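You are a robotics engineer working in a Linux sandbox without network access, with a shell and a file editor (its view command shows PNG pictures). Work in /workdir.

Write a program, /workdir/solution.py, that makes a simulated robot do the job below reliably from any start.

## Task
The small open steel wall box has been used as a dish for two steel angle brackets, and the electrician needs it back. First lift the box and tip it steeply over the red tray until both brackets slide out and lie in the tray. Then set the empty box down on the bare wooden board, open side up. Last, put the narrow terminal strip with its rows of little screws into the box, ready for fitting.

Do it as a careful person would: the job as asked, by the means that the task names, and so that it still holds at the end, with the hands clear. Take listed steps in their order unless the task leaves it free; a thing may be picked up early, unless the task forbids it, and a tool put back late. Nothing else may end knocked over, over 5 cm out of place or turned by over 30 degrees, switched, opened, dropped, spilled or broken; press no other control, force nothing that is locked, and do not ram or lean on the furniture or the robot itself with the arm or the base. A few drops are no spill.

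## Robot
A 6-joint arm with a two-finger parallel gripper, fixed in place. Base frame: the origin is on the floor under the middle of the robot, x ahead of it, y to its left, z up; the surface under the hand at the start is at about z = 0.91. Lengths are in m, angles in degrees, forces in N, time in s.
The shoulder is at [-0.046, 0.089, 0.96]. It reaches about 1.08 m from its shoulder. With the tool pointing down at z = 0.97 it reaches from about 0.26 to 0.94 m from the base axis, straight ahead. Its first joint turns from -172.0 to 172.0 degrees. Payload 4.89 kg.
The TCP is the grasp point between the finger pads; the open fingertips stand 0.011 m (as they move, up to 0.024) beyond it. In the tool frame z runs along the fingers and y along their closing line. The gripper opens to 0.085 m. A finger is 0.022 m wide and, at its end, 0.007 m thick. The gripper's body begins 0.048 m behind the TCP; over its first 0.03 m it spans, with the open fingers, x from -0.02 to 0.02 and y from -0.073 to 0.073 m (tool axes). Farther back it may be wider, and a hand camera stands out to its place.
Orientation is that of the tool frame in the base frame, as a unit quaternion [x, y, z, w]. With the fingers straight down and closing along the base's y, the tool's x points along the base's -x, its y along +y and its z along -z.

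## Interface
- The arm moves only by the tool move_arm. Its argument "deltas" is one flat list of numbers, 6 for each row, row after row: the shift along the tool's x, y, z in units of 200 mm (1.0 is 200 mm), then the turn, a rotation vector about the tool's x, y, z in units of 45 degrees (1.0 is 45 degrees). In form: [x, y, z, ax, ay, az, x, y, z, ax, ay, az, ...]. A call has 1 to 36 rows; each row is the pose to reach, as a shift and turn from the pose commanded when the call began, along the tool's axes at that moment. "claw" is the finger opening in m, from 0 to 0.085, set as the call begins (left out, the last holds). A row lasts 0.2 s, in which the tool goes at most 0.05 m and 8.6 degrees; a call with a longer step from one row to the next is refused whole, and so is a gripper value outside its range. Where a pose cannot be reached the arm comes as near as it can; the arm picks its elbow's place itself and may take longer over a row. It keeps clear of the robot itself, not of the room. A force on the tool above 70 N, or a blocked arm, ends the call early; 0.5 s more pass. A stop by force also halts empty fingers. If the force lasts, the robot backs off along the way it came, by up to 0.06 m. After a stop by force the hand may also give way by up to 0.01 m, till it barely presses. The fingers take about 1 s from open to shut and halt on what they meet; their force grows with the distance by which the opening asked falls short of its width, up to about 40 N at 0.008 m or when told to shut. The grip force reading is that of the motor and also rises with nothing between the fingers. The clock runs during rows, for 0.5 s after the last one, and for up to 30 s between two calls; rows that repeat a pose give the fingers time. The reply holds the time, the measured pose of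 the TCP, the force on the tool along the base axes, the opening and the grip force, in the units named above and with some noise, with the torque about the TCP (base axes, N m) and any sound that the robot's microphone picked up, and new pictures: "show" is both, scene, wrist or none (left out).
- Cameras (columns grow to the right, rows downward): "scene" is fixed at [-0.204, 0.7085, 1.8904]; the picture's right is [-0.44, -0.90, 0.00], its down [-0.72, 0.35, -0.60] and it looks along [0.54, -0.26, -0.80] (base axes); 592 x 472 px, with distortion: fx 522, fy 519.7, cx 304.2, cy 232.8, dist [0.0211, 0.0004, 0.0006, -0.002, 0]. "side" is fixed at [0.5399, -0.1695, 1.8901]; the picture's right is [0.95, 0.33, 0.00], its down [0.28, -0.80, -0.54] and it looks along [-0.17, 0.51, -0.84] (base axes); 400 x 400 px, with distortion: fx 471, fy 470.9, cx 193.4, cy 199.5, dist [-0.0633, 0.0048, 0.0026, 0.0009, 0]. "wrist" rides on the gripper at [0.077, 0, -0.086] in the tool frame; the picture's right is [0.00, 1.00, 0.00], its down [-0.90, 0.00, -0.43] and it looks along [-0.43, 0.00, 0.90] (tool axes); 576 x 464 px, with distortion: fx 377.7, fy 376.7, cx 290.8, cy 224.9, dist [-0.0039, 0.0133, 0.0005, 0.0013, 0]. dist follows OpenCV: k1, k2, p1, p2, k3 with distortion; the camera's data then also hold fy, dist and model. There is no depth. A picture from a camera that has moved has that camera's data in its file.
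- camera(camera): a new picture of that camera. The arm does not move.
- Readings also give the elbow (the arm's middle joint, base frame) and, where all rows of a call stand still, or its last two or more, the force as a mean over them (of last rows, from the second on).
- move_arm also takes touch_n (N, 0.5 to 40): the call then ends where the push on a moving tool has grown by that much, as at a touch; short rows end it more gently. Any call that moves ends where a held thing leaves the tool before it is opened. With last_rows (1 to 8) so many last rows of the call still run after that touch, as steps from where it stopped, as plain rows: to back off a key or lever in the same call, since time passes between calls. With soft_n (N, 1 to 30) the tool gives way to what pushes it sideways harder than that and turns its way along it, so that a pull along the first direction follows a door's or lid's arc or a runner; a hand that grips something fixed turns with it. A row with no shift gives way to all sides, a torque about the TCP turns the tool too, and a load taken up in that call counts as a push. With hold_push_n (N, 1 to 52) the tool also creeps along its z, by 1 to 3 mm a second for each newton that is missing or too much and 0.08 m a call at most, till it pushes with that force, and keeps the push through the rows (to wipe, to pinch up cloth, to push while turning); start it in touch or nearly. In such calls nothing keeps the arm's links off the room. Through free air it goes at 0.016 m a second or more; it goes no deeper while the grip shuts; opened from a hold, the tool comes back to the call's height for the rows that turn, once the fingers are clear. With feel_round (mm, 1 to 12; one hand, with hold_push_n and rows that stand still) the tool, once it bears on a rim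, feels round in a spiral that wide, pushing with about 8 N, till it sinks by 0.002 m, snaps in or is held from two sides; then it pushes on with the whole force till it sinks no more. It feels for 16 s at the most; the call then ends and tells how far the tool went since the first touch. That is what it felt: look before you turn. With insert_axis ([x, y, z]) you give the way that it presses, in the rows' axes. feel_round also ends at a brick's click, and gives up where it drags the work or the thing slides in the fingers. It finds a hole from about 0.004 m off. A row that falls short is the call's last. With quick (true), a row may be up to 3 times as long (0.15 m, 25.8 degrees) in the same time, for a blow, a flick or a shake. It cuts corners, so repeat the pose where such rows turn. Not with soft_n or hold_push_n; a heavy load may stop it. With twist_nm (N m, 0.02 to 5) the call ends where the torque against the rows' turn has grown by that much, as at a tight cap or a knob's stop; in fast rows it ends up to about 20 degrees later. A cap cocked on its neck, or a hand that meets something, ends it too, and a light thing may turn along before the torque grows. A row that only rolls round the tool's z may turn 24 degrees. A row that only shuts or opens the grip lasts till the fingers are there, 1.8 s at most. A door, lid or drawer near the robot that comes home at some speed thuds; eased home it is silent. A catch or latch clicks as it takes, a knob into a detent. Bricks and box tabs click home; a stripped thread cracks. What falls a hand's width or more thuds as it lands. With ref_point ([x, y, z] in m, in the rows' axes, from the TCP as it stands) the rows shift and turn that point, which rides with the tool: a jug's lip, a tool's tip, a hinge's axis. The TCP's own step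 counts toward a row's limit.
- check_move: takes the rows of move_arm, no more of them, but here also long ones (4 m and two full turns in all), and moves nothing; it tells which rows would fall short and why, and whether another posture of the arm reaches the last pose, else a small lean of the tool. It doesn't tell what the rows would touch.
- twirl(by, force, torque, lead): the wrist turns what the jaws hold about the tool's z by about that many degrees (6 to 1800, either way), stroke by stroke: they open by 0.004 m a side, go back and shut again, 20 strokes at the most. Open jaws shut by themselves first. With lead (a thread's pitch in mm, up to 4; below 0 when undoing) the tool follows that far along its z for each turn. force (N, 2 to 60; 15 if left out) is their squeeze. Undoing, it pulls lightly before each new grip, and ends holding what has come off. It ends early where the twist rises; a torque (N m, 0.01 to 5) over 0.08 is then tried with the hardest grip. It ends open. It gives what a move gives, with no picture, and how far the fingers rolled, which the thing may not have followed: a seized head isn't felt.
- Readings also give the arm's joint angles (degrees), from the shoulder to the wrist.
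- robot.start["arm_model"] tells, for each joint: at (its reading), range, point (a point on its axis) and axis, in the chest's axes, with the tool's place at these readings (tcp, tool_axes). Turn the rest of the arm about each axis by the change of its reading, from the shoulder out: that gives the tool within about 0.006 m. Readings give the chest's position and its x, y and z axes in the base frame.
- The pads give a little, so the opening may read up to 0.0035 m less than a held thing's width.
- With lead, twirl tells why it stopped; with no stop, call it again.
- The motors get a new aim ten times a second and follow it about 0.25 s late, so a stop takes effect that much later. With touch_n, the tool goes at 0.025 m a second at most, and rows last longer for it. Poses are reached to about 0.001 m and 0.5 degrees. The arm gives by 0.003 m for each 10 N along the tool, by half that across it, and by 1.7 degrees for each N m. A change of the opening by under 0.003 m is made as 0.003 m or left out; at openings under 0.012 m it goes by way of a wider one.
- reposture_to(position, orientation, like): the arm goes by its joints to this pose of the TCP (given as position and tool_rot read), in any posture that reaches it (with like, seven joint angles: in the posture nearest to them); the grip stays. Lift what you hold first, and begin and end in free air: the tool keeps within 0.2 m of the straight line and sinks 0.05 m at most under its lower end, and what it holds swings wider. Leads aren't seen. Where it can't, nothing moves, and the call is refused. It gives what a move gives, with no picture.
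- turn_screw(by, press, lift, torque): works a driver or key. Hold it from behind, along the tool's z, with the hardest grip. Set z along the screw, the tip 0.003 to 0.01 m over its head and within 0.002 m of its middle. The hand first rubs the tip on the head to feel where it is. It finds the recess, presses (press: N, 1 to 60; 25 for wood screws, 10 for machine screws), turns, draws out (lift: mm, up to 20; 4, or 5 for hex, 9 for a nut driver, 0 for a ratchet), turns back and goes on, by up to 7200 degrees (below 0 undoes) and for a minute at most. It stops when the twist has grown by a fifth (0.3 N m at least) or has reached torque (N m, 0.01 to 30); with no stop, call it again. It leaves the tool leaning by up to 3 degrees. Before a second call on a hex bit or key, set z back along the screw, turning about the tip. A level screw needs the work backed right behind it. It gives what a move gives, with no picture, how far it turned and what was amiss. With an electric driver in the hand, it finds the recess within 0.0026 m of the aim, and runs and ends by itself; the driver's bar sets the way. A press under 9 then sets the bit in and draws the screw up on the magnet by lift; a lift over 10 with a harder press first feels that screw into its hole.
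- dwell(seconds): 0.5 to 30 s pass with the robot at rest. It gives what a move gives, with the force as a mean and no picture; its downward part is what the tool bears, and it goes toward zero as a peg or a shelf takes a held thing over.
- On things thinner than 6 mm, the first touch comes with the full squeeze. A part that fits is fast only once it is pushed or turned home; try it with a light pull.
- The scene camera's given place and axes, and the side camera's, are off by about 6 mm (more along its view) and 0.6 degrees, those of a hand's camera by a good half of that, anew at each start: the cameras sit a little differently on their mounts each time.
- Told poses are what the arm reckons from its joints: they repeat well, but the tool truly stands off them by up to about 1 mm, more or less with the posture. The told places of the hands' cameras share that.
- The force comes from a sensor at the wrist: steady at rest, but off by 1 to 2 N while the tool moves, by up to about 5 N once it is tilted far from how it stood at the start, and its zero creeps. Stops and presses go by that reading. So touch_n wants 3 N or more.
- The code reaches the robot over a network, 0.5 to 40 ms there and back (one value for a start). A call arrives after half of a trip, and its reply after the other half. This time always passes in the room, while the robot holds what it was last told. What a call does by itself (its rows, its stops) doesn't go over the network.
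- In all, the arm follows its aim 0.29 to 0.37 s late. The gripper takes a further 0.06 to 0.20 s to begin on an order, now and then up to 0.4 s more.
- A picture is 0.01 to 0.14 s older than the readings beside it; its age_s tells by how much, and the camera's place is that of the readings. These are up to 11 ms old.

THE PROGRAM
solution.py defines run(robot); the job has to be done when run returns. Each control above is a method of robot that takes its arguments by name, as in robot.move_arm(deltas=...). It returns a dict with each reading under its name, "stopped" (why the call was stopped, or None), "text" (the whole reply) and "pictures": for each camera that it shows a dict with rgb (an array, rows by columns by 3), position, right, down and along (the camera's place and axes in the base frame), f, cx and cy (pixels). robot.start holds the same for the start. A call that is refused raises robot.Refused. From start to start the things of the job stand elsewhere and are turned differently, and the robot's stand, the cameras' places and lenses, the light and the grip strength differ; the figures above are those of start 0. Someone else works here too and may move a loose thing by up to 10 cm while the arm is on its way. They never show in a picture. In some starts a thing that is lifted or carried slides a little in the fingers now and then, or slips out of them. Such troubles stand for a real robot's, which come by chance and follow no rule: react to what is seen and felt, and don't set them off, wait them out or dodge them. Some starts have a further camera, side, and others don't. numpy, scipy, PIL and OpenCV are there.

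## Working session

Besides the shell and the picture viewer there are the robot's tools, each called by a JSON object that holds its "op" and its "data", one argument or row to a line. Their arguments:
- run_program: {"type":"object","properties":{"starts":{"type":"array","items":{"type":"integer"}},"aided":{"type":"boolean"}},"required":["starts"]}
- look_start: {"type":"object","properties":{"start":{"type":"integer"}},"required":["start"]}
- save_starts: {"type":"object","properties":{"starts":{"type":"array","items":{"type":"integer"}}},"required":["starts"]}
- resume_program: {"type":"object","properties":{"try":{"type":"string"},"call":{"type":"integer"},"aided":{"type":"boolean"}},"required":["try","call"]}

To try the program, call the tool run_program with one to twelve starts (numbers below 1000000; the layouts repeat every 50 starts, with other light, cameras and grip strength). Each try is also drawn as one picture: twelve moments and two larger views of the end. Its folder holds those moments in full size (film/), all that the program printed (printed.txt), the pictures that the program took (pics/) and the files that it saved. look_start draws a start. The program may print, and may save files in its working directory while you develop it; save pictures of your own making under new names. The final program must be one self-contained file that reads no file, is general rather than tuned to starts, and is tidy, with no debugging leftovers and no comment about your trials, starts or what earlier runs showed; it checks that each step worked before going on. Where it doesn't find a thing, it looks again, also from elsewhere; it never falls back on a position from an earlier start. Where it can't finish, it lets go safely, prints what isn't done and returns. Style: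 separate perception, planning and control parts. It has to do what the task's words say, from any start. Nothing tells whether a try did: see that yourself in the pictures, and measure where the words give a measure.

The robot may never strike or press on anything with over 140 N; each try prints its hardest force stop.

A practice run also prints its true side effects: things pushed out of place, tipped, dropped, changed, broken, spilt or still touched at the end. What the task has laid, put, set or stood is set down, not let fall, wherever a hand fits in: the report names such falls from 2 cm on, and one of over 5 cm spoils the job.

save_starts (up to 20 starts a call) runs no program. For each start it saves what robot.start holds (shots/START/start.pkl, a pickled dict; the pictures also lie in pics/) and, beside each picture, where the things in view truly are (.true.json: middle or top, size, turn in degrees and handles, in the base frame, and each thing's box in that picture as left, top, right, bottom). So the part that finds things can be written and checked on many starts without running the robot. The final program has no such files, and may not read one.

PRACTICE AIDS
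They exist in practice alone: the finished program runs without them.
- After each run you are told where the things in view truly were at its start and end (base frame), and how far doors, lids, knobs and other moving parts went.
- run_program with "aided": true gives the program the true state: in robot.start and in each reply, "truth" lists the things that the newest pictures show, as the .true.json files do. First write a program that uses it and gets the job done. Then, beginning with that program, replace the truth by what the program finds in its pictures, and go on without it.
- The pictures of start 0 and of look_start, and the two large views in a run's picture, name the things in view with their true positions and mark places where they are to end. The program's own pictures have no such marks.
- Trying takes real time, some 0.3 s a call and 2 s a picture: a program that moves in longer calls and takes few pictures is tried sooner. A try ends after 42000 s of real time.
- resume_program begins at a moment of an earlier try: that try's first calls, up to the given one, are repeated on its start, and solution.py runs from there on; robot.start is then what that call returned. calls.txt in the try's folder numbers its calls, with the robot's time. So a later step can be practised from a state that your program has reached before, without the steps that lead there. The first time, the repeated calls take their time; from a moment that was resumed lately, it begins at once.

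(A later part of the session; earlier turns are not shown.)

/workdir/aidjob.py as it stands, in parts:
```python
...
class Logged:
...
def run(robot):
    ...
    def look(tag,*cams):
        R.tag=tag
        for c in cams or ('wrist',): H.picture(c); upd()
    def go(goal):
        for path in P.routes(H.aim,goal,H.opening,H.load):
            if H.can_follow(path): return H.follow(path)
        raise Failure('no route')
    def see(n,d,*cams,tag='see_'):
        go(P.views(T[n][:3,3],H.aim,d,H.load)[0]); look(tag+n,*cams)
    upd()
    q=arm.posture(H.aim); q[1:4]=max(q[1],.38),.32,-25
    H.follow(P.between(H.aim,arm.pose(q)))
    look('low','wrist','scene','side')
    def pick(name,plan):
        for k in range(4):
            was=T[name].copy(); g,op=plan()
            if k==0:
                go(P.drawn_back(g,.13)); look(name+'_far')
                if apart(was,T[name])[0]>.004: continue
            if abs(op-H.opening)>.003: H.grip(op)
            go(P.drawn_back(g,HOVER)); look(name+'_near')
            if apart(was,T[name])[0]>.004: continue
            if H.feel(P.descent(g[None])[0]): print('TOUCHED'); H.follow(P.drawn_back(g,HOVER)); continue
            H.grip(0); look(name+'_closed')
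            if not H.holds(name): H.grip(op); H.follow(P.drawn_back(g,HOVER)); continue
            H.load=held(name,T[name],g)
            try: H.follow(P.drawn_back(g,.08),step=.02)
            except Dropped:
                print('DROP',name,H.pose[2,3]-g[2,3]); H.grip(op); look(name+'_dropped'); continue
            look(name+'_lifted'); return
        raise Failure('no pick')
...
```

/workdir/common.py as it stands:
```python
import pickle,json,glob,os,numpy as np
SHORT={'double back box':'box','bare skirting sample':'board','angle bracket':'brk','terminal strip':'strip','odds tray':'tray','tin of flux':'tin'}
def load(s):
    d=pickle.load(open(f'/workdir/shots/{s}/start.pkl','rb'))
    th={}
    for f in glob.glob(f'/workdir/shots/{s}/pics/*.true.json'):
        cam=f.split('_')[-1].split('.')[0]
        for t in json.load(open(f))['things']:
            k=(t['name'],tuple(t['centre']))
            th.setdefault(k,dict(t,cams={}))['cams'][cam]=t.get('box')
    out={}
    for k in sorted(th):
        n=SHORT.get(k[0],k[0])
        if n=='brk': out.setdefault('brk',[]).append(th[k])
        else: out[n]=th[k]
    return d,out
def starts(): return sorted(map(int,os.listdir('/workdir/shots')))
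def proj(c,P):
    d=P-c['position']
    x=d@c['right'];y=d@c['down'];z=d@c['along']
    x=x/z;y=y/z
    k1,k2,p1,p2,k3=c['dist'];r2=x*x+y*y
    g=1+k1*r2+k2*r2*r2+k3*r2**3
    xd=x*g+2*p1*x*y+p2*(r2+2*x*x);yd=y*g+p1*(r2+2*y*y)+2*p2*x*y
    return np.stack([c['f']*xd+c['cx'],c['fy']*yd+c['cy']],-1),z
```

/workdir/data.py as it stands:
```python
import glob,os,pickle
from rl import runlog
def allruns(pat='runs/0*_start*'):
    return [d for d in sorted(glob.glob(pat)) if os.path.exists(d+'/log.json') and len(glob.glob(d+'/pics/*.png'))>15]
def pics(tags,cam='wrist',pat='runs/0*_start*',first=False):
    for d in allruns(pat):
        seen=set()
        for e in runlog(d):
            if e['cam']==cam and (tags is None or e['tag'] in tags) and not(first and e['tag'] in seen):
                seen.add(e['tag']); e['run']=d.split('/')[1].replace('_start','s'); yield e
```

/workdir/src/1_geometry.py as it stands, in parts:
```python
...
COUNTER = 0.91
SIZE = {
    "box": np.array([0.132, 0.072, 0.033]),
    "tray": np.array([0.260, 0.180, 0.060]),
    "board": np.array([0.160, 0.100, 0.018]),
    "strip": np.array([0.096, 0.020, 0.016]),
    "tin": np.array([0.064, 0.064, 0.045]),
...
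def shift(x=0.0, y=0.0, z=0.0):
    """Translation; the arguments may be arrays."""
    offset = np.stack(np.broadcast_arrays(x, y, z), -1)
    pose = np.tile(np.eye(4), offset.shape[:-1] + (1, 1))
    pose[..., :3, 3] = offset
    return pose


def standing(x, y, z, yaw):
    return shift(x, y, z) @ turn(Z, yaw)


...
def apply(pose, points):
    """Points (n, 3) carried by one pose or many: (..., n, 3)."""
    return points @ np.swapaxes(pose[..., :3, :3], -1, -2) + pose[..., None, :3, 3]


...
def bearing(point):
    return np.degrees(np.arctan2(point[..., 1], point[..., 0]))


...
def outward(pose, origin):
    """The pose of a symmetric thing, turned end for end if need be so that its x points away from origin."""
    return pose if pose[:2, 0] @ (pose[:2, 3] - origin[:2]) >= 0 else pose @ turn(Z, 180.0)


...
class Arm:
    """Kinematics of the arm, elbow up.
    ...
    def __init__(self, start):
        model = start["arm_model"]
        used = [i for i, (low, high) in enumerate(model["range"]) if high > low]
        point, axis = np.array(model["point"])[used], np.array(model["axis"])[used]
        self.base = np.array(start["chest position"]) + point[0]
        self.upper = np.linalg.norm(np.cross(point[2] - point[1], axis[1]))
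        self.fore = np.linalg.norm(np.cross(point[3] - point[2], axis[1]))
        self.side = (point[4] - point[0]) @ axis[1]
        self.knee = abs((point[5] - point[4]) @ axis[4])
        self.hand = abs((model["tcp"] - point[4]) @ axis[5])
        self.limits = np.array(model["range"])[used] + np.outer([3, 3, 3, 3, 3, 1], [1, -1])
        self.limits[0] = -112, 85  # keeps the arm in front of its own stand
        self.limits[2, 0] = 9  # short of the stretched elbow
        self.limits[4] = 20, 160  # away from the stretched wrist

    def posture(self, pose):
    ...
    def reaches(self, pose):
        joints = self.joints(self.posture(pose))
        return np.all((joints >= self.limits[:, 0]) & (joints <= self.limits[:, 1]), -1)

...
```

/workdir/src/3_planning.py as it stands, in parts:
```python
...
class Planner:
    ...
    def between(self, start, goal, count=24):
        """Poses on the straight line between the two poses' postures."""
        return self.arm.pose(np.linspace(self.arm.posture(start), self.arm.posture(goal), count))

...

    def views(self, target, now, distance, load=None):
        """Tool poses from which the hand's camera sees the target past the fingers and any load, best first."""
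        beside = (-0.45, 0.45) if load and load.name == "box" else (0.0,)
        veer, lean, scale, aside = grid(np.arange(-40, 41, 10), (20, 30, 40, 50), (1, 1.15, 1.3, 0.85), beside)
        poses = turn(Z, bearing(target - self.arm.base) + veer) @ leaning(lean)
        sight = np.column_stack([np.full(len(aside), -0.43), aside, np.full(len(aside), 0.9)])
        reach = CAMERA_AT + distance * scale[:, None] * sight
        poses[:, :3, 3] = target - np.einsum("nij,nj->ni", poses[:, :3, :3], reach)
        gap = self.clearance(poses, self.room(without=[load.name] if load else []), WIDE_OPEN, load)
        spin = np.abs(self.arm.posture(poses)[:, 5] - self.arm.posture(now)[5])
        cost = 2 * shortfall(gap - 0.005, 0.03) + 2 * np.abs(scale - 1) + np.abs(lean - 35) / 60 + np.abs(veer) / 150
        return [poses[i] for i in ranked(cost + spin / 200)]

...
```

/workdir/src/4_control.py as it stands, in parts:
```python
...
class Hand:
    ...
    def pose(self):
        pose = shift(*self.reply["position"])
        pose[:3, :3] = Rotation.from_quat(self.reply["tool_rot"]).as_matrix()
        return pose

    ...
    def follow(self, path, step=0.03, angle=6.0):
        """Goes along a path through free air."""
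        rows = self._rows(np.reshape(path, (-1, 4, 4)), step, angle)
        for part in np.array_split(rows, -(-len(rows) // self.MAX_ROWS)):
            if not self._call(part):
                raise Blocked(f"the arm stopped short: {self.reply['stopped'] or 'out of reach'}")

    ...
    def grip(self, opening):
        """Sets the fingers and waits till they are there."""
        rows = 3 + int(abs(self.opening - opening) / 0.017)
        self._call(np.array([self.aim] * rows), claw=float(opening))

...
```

View /workdir/v/a.jpg

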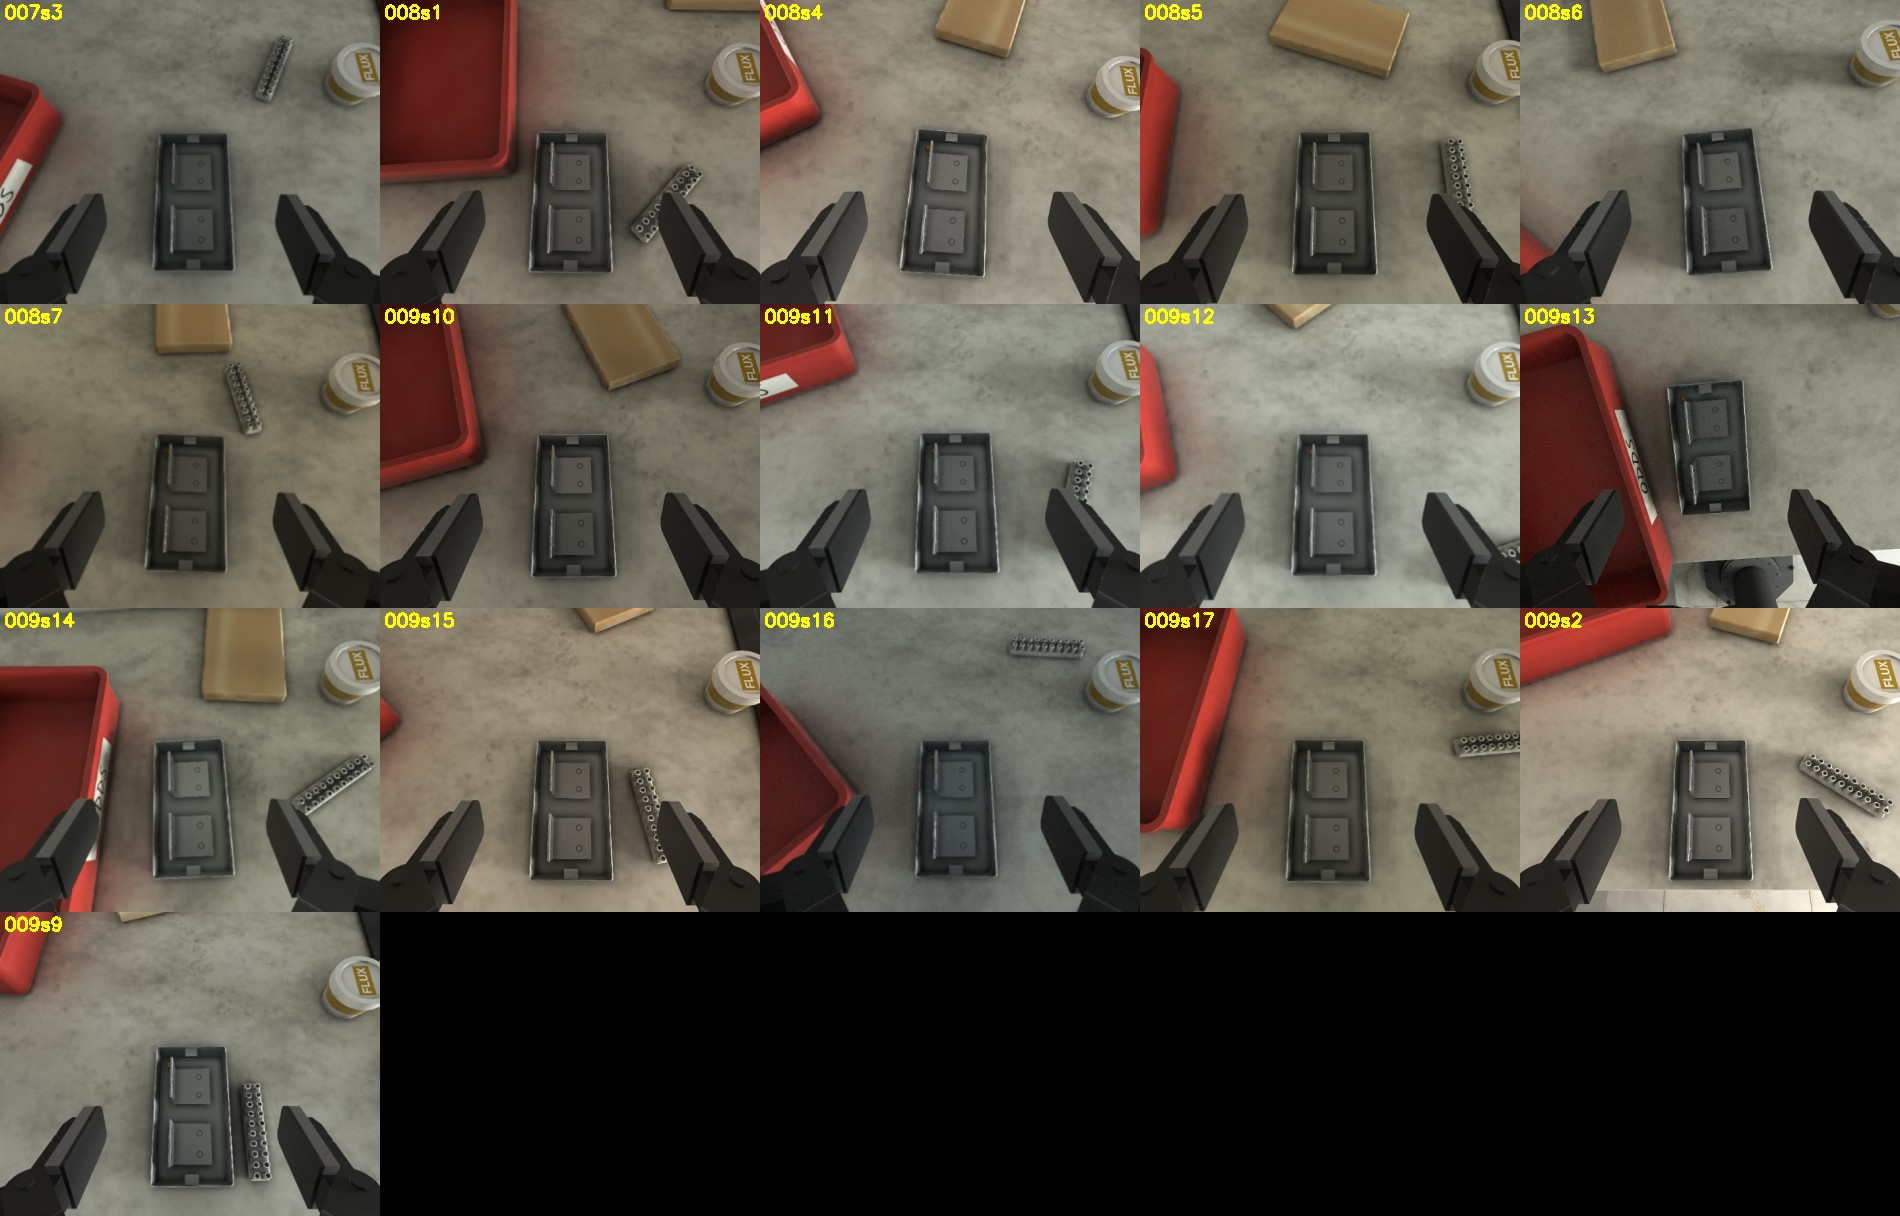

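View /workdir/v/b.jpg

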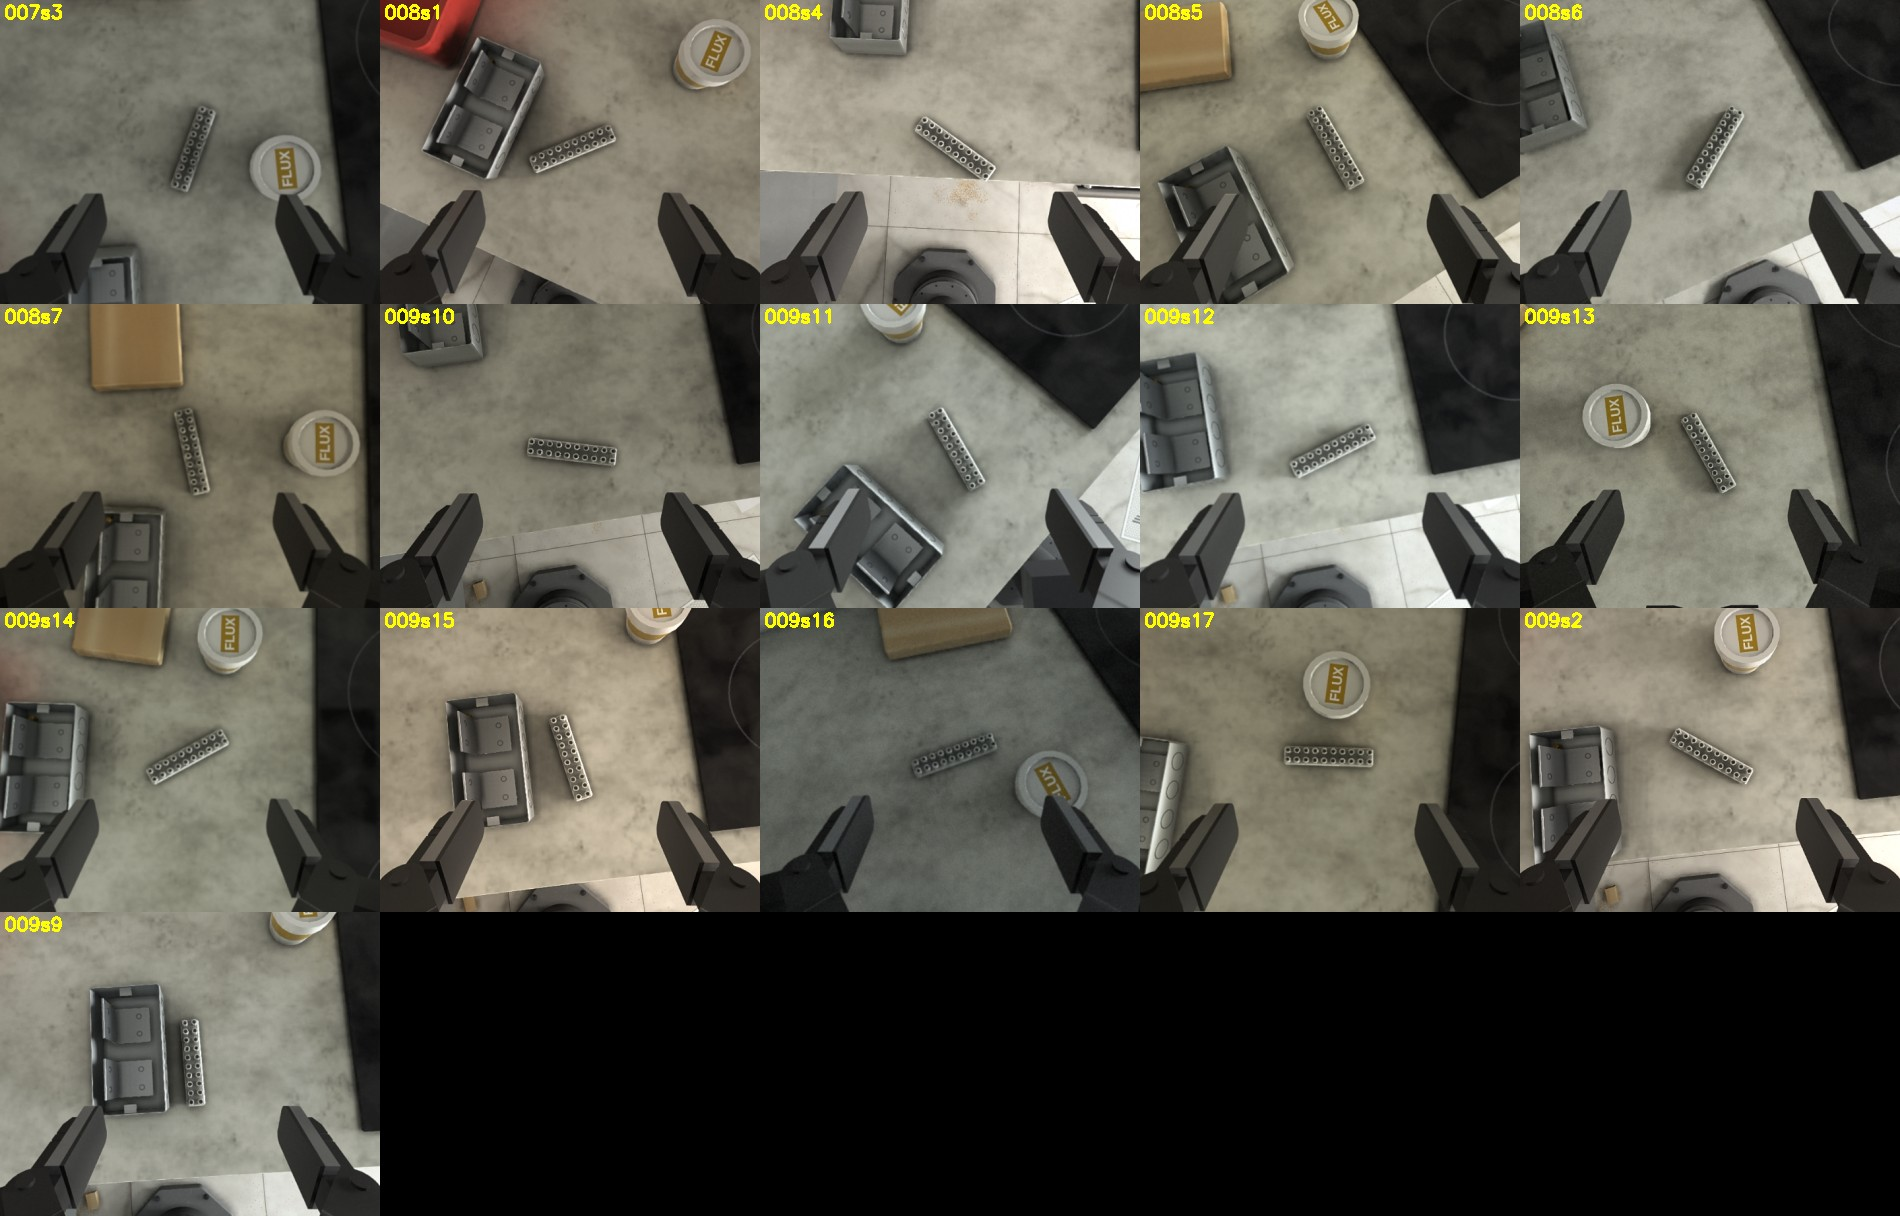

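```bash
cd /workdir && cat > ortho.py <<'E'
import numpy as np,cv2
from common import proj,SHORT
exec(open('src/1_geometry.py').read())
def tpose(e,name):
    for t in e['truth'] or []:
        if SHORT.get(t['name'])==name and t.get('tilt',0)<3: return standing(*t['centre'][:2],t['centre'][2]-SIZE[name][2]/2,t['yaw'])
def ortho(pic,pose,hx,hy,res):
    x,y=np.meshgrid(np.arange(-hx,hx,res),np.arange(hy,-hy,-res)); P=apply(pose,np.stack([x,y,0*x],-1).reshape(-1,3))
    uv,_=proj(pic,P); uv=uv.reshape(x.shape+(2,)).astype(np.float32)
    return cv2.remap(np.ascontiguousarray(pic['rgb'][:,:,::-1]),uv[...,0],uv[...,1],cv2.INTER_CUBIC)
E
python - <<'E'
from data import *; from ortho import *
rows=[]
for tag in ('see_strip','strip_near','strip_closed','end_box'):
    ims=[]
    for e in pics([tag],first=True,pat='runs/009_start1[0246]'):
        p=tpose(e,'strip'); ims.append(ortho(e['pic'],p@shift(z=.016),.06,.02,.00025))
    rows.append(np.hstack(ims))
for tag in ('box_far','box_put'):
    ims=[]
    for e in pics([tag],first=True,pat='runs/009_start1[0246]'):
        p=tpose(e,'box'); ims.append(cv2.resize(ortho(e['pic'],p@shift(z=.033),.08,.05,.00033),(480,300)))
    rows.append(np.hstack(ims))
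cv2.imwrite('v/a.jpg',np.clip(np.vstack(rows)*1.4,0,255))
E
```

```text
[ WARN:0@6.309] global loadsave.cpp:1063 imwrite_ Unsupported depth image for selected encoder is fallbacked to CV_8U.
```

View /workdir/v/a.jpg

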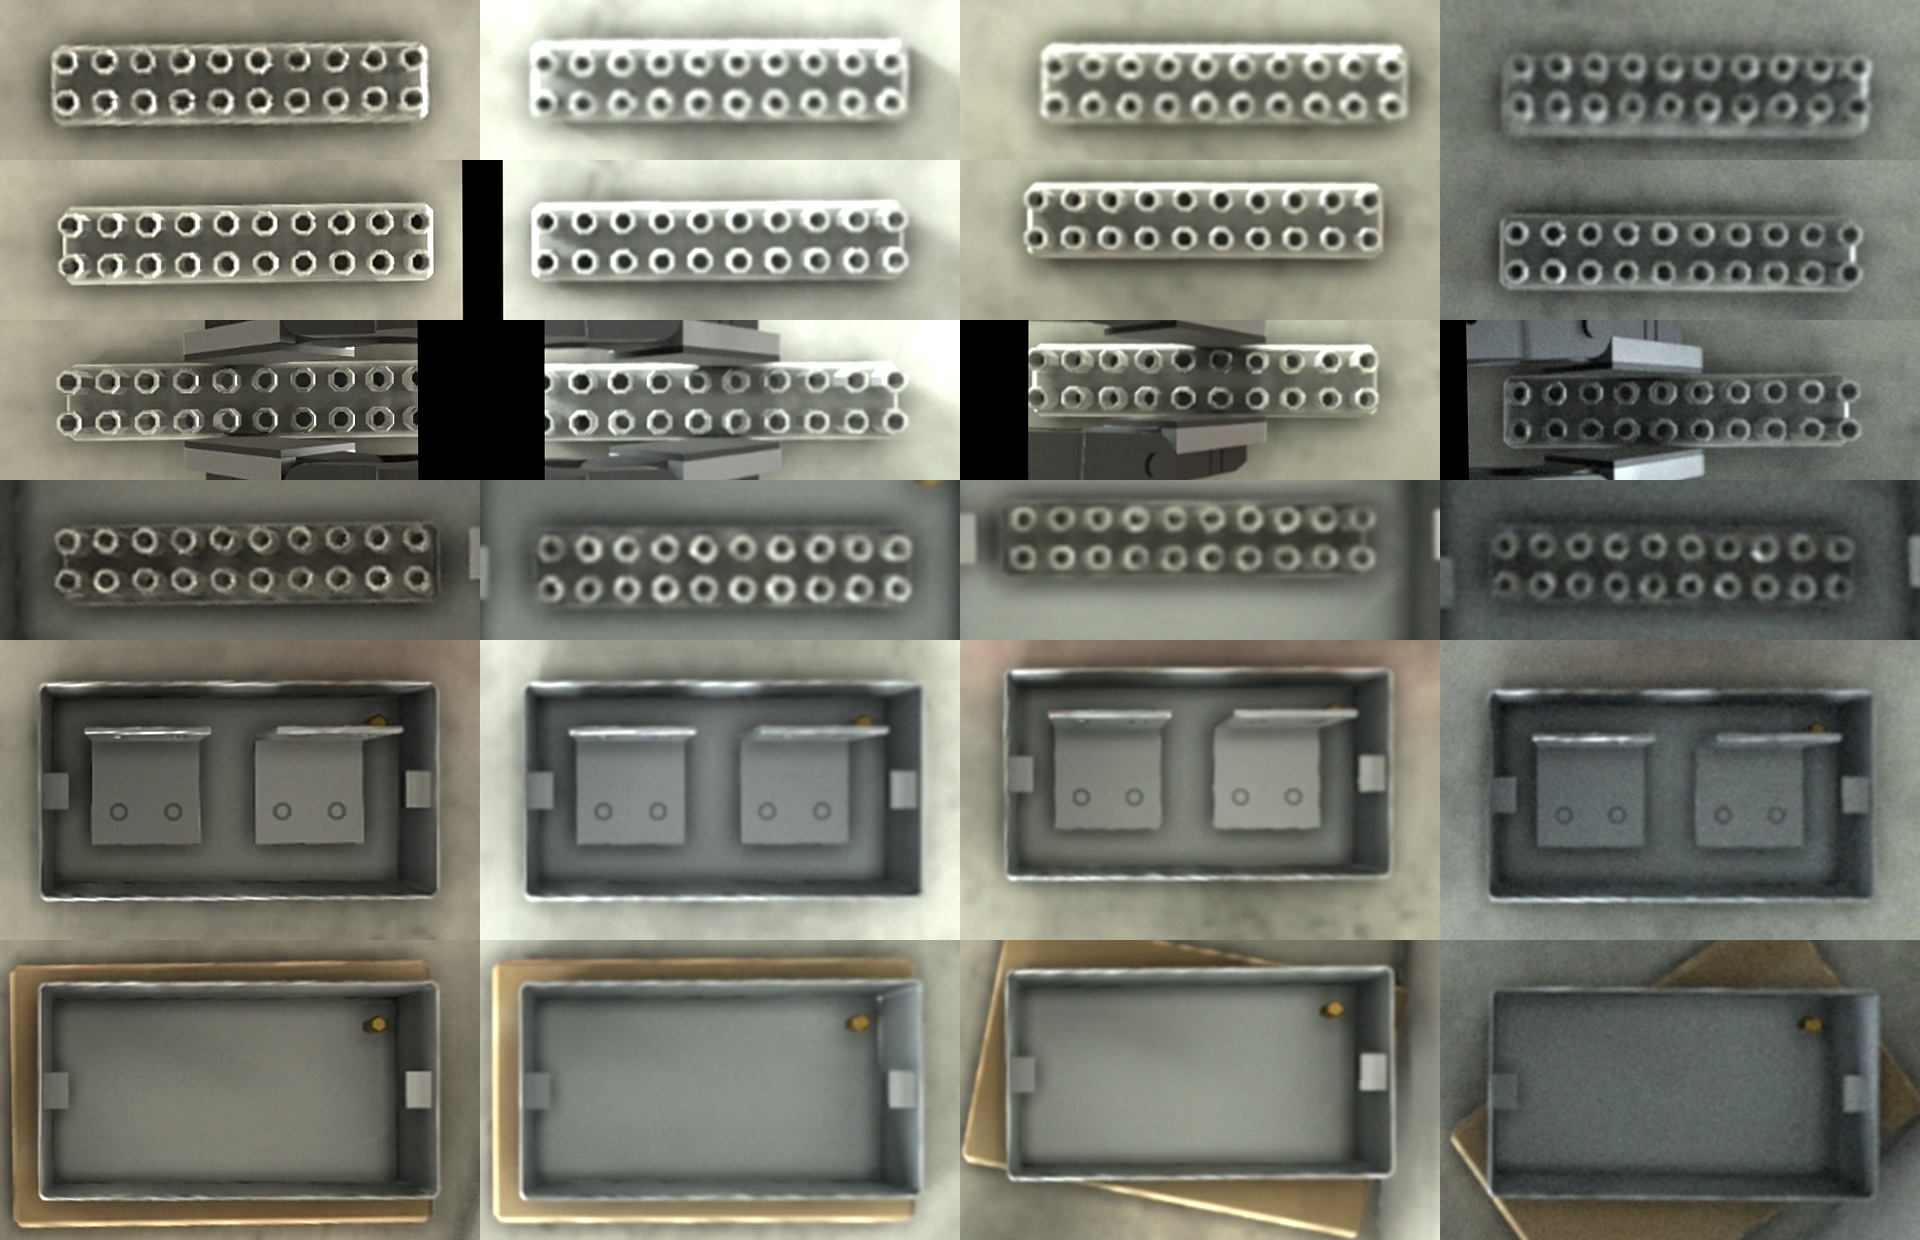

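```bash
cd /workdir && python - <<'E'
import numpy as np
np.set_printoptions(precision=2,suppress=True,linewidth=200)
from tplan import *
R=[]
for s in range(40):
    d,t=load(s);arm=Arm(d);c=d['pictures']['scene']
    hit=c['position']+c['along']*(COUNTER-c['position'][2])/c['along'][2]; a=bearing(hit-arm.base)
    R.append([a,np.hypot(*(hit-arm.base)[:2])]+[bearing(np.array(t[n]['centre'])-arm.base)-a for n in('tray','board','box','strip')])
R=np.array(R);print(R.min(0),R.mean(0),R.max(0),sep='\n')
E
python - <<'E'
s=open('/workdir/src/3_planning.py').read()
s=s.replace('''    def views(self, target''','''    def lookouts(self, heading):
        """High poses near the base, clear of anything on the counter, that scan it from the heading outward."""
        near, far = (0.33, 0.40, -30.0), (0.40, 0.28, -55.0)
        poses = []
        for i, veer in enumerate((0, 20, -20, -42, 42, 64, -64)):
            for reach, rise, pitch in (near, far)[::-1 if i % 2 else 1]:
                poses.append(self.arm.pose(np.array([heading + veer - 12, reach, rise, pitch, 90.0, 170.0])))
        return [pose for pose in poses if self.arm.reaches(pose)]

    def views(self, target''')
open('/workdir/src/3_planning.py','w').write(s)
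s=open('/workdir/src/1_geometry.py').read()
s=s.replace("self.limits[2, 0] = 9  # short of the stretched elbow","self.limits[2] = 9, 154  # neither stretched nor folded against the stand")
open('/workdir/src/1_geometry.py','w').write(s)
s=open('/workdir/aidjob.py').read()
s=s.replace("""    q=arm.posture(H.aim); q[1:4]=max(q[1],.38),.32,-25
    H.follow(P.between(H.aim,arm.pose(q)))
    look('low','wrist','scene','side')
""","""    c=robot.start['pictures']['scene']; hit=c['position']+c['along']*(COUNTER-c['position'][2])/c['along'][2]
    for v in P.lookouts(bearing(hit-arm.base))[:6]:
        H.follow(P.between(H.aim,v),step=.045,angle=8.); look('survey')
""")
s=s.replace("""            H.grip(0); look(name+'_closed')""","""            look(name+'_down'); H.grip(0); look(name+'_closed')""")
open('/workdir/aidjob.py','w').write(s)
E
cat src/1_geometry.py src/3_planning.py src/4_control.py aidjob.py > solution.py && python fake.py '[11,18,19,20,21,22,23,24,25,26,27,28]' | tr '\n' ';'
```

```text
[-61.348   0.536  -7.441 -34.707 -23.663 -38.002]
[ 35.068   0.744  16.599  -5.31   -0.048 -13.451]
[76.927  0.969 33.196 13.94  21.493 23.532]
11 115s cpu 3.0 [];18 96s cpu 3.0 [];19 121s cpu 2.6 [];20 110s cpu 2.9 [];21 99s cpu 2.6 [];22 108s cpu 2.5 [];23 106s cpu 2.5 [];24 104s cpu 2.7 [];25 95s cpu 2.5 [];26 98s cpu 2.7 [];27 110s cpu 3.0 [];28 100s cpu 3.3 [];
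```

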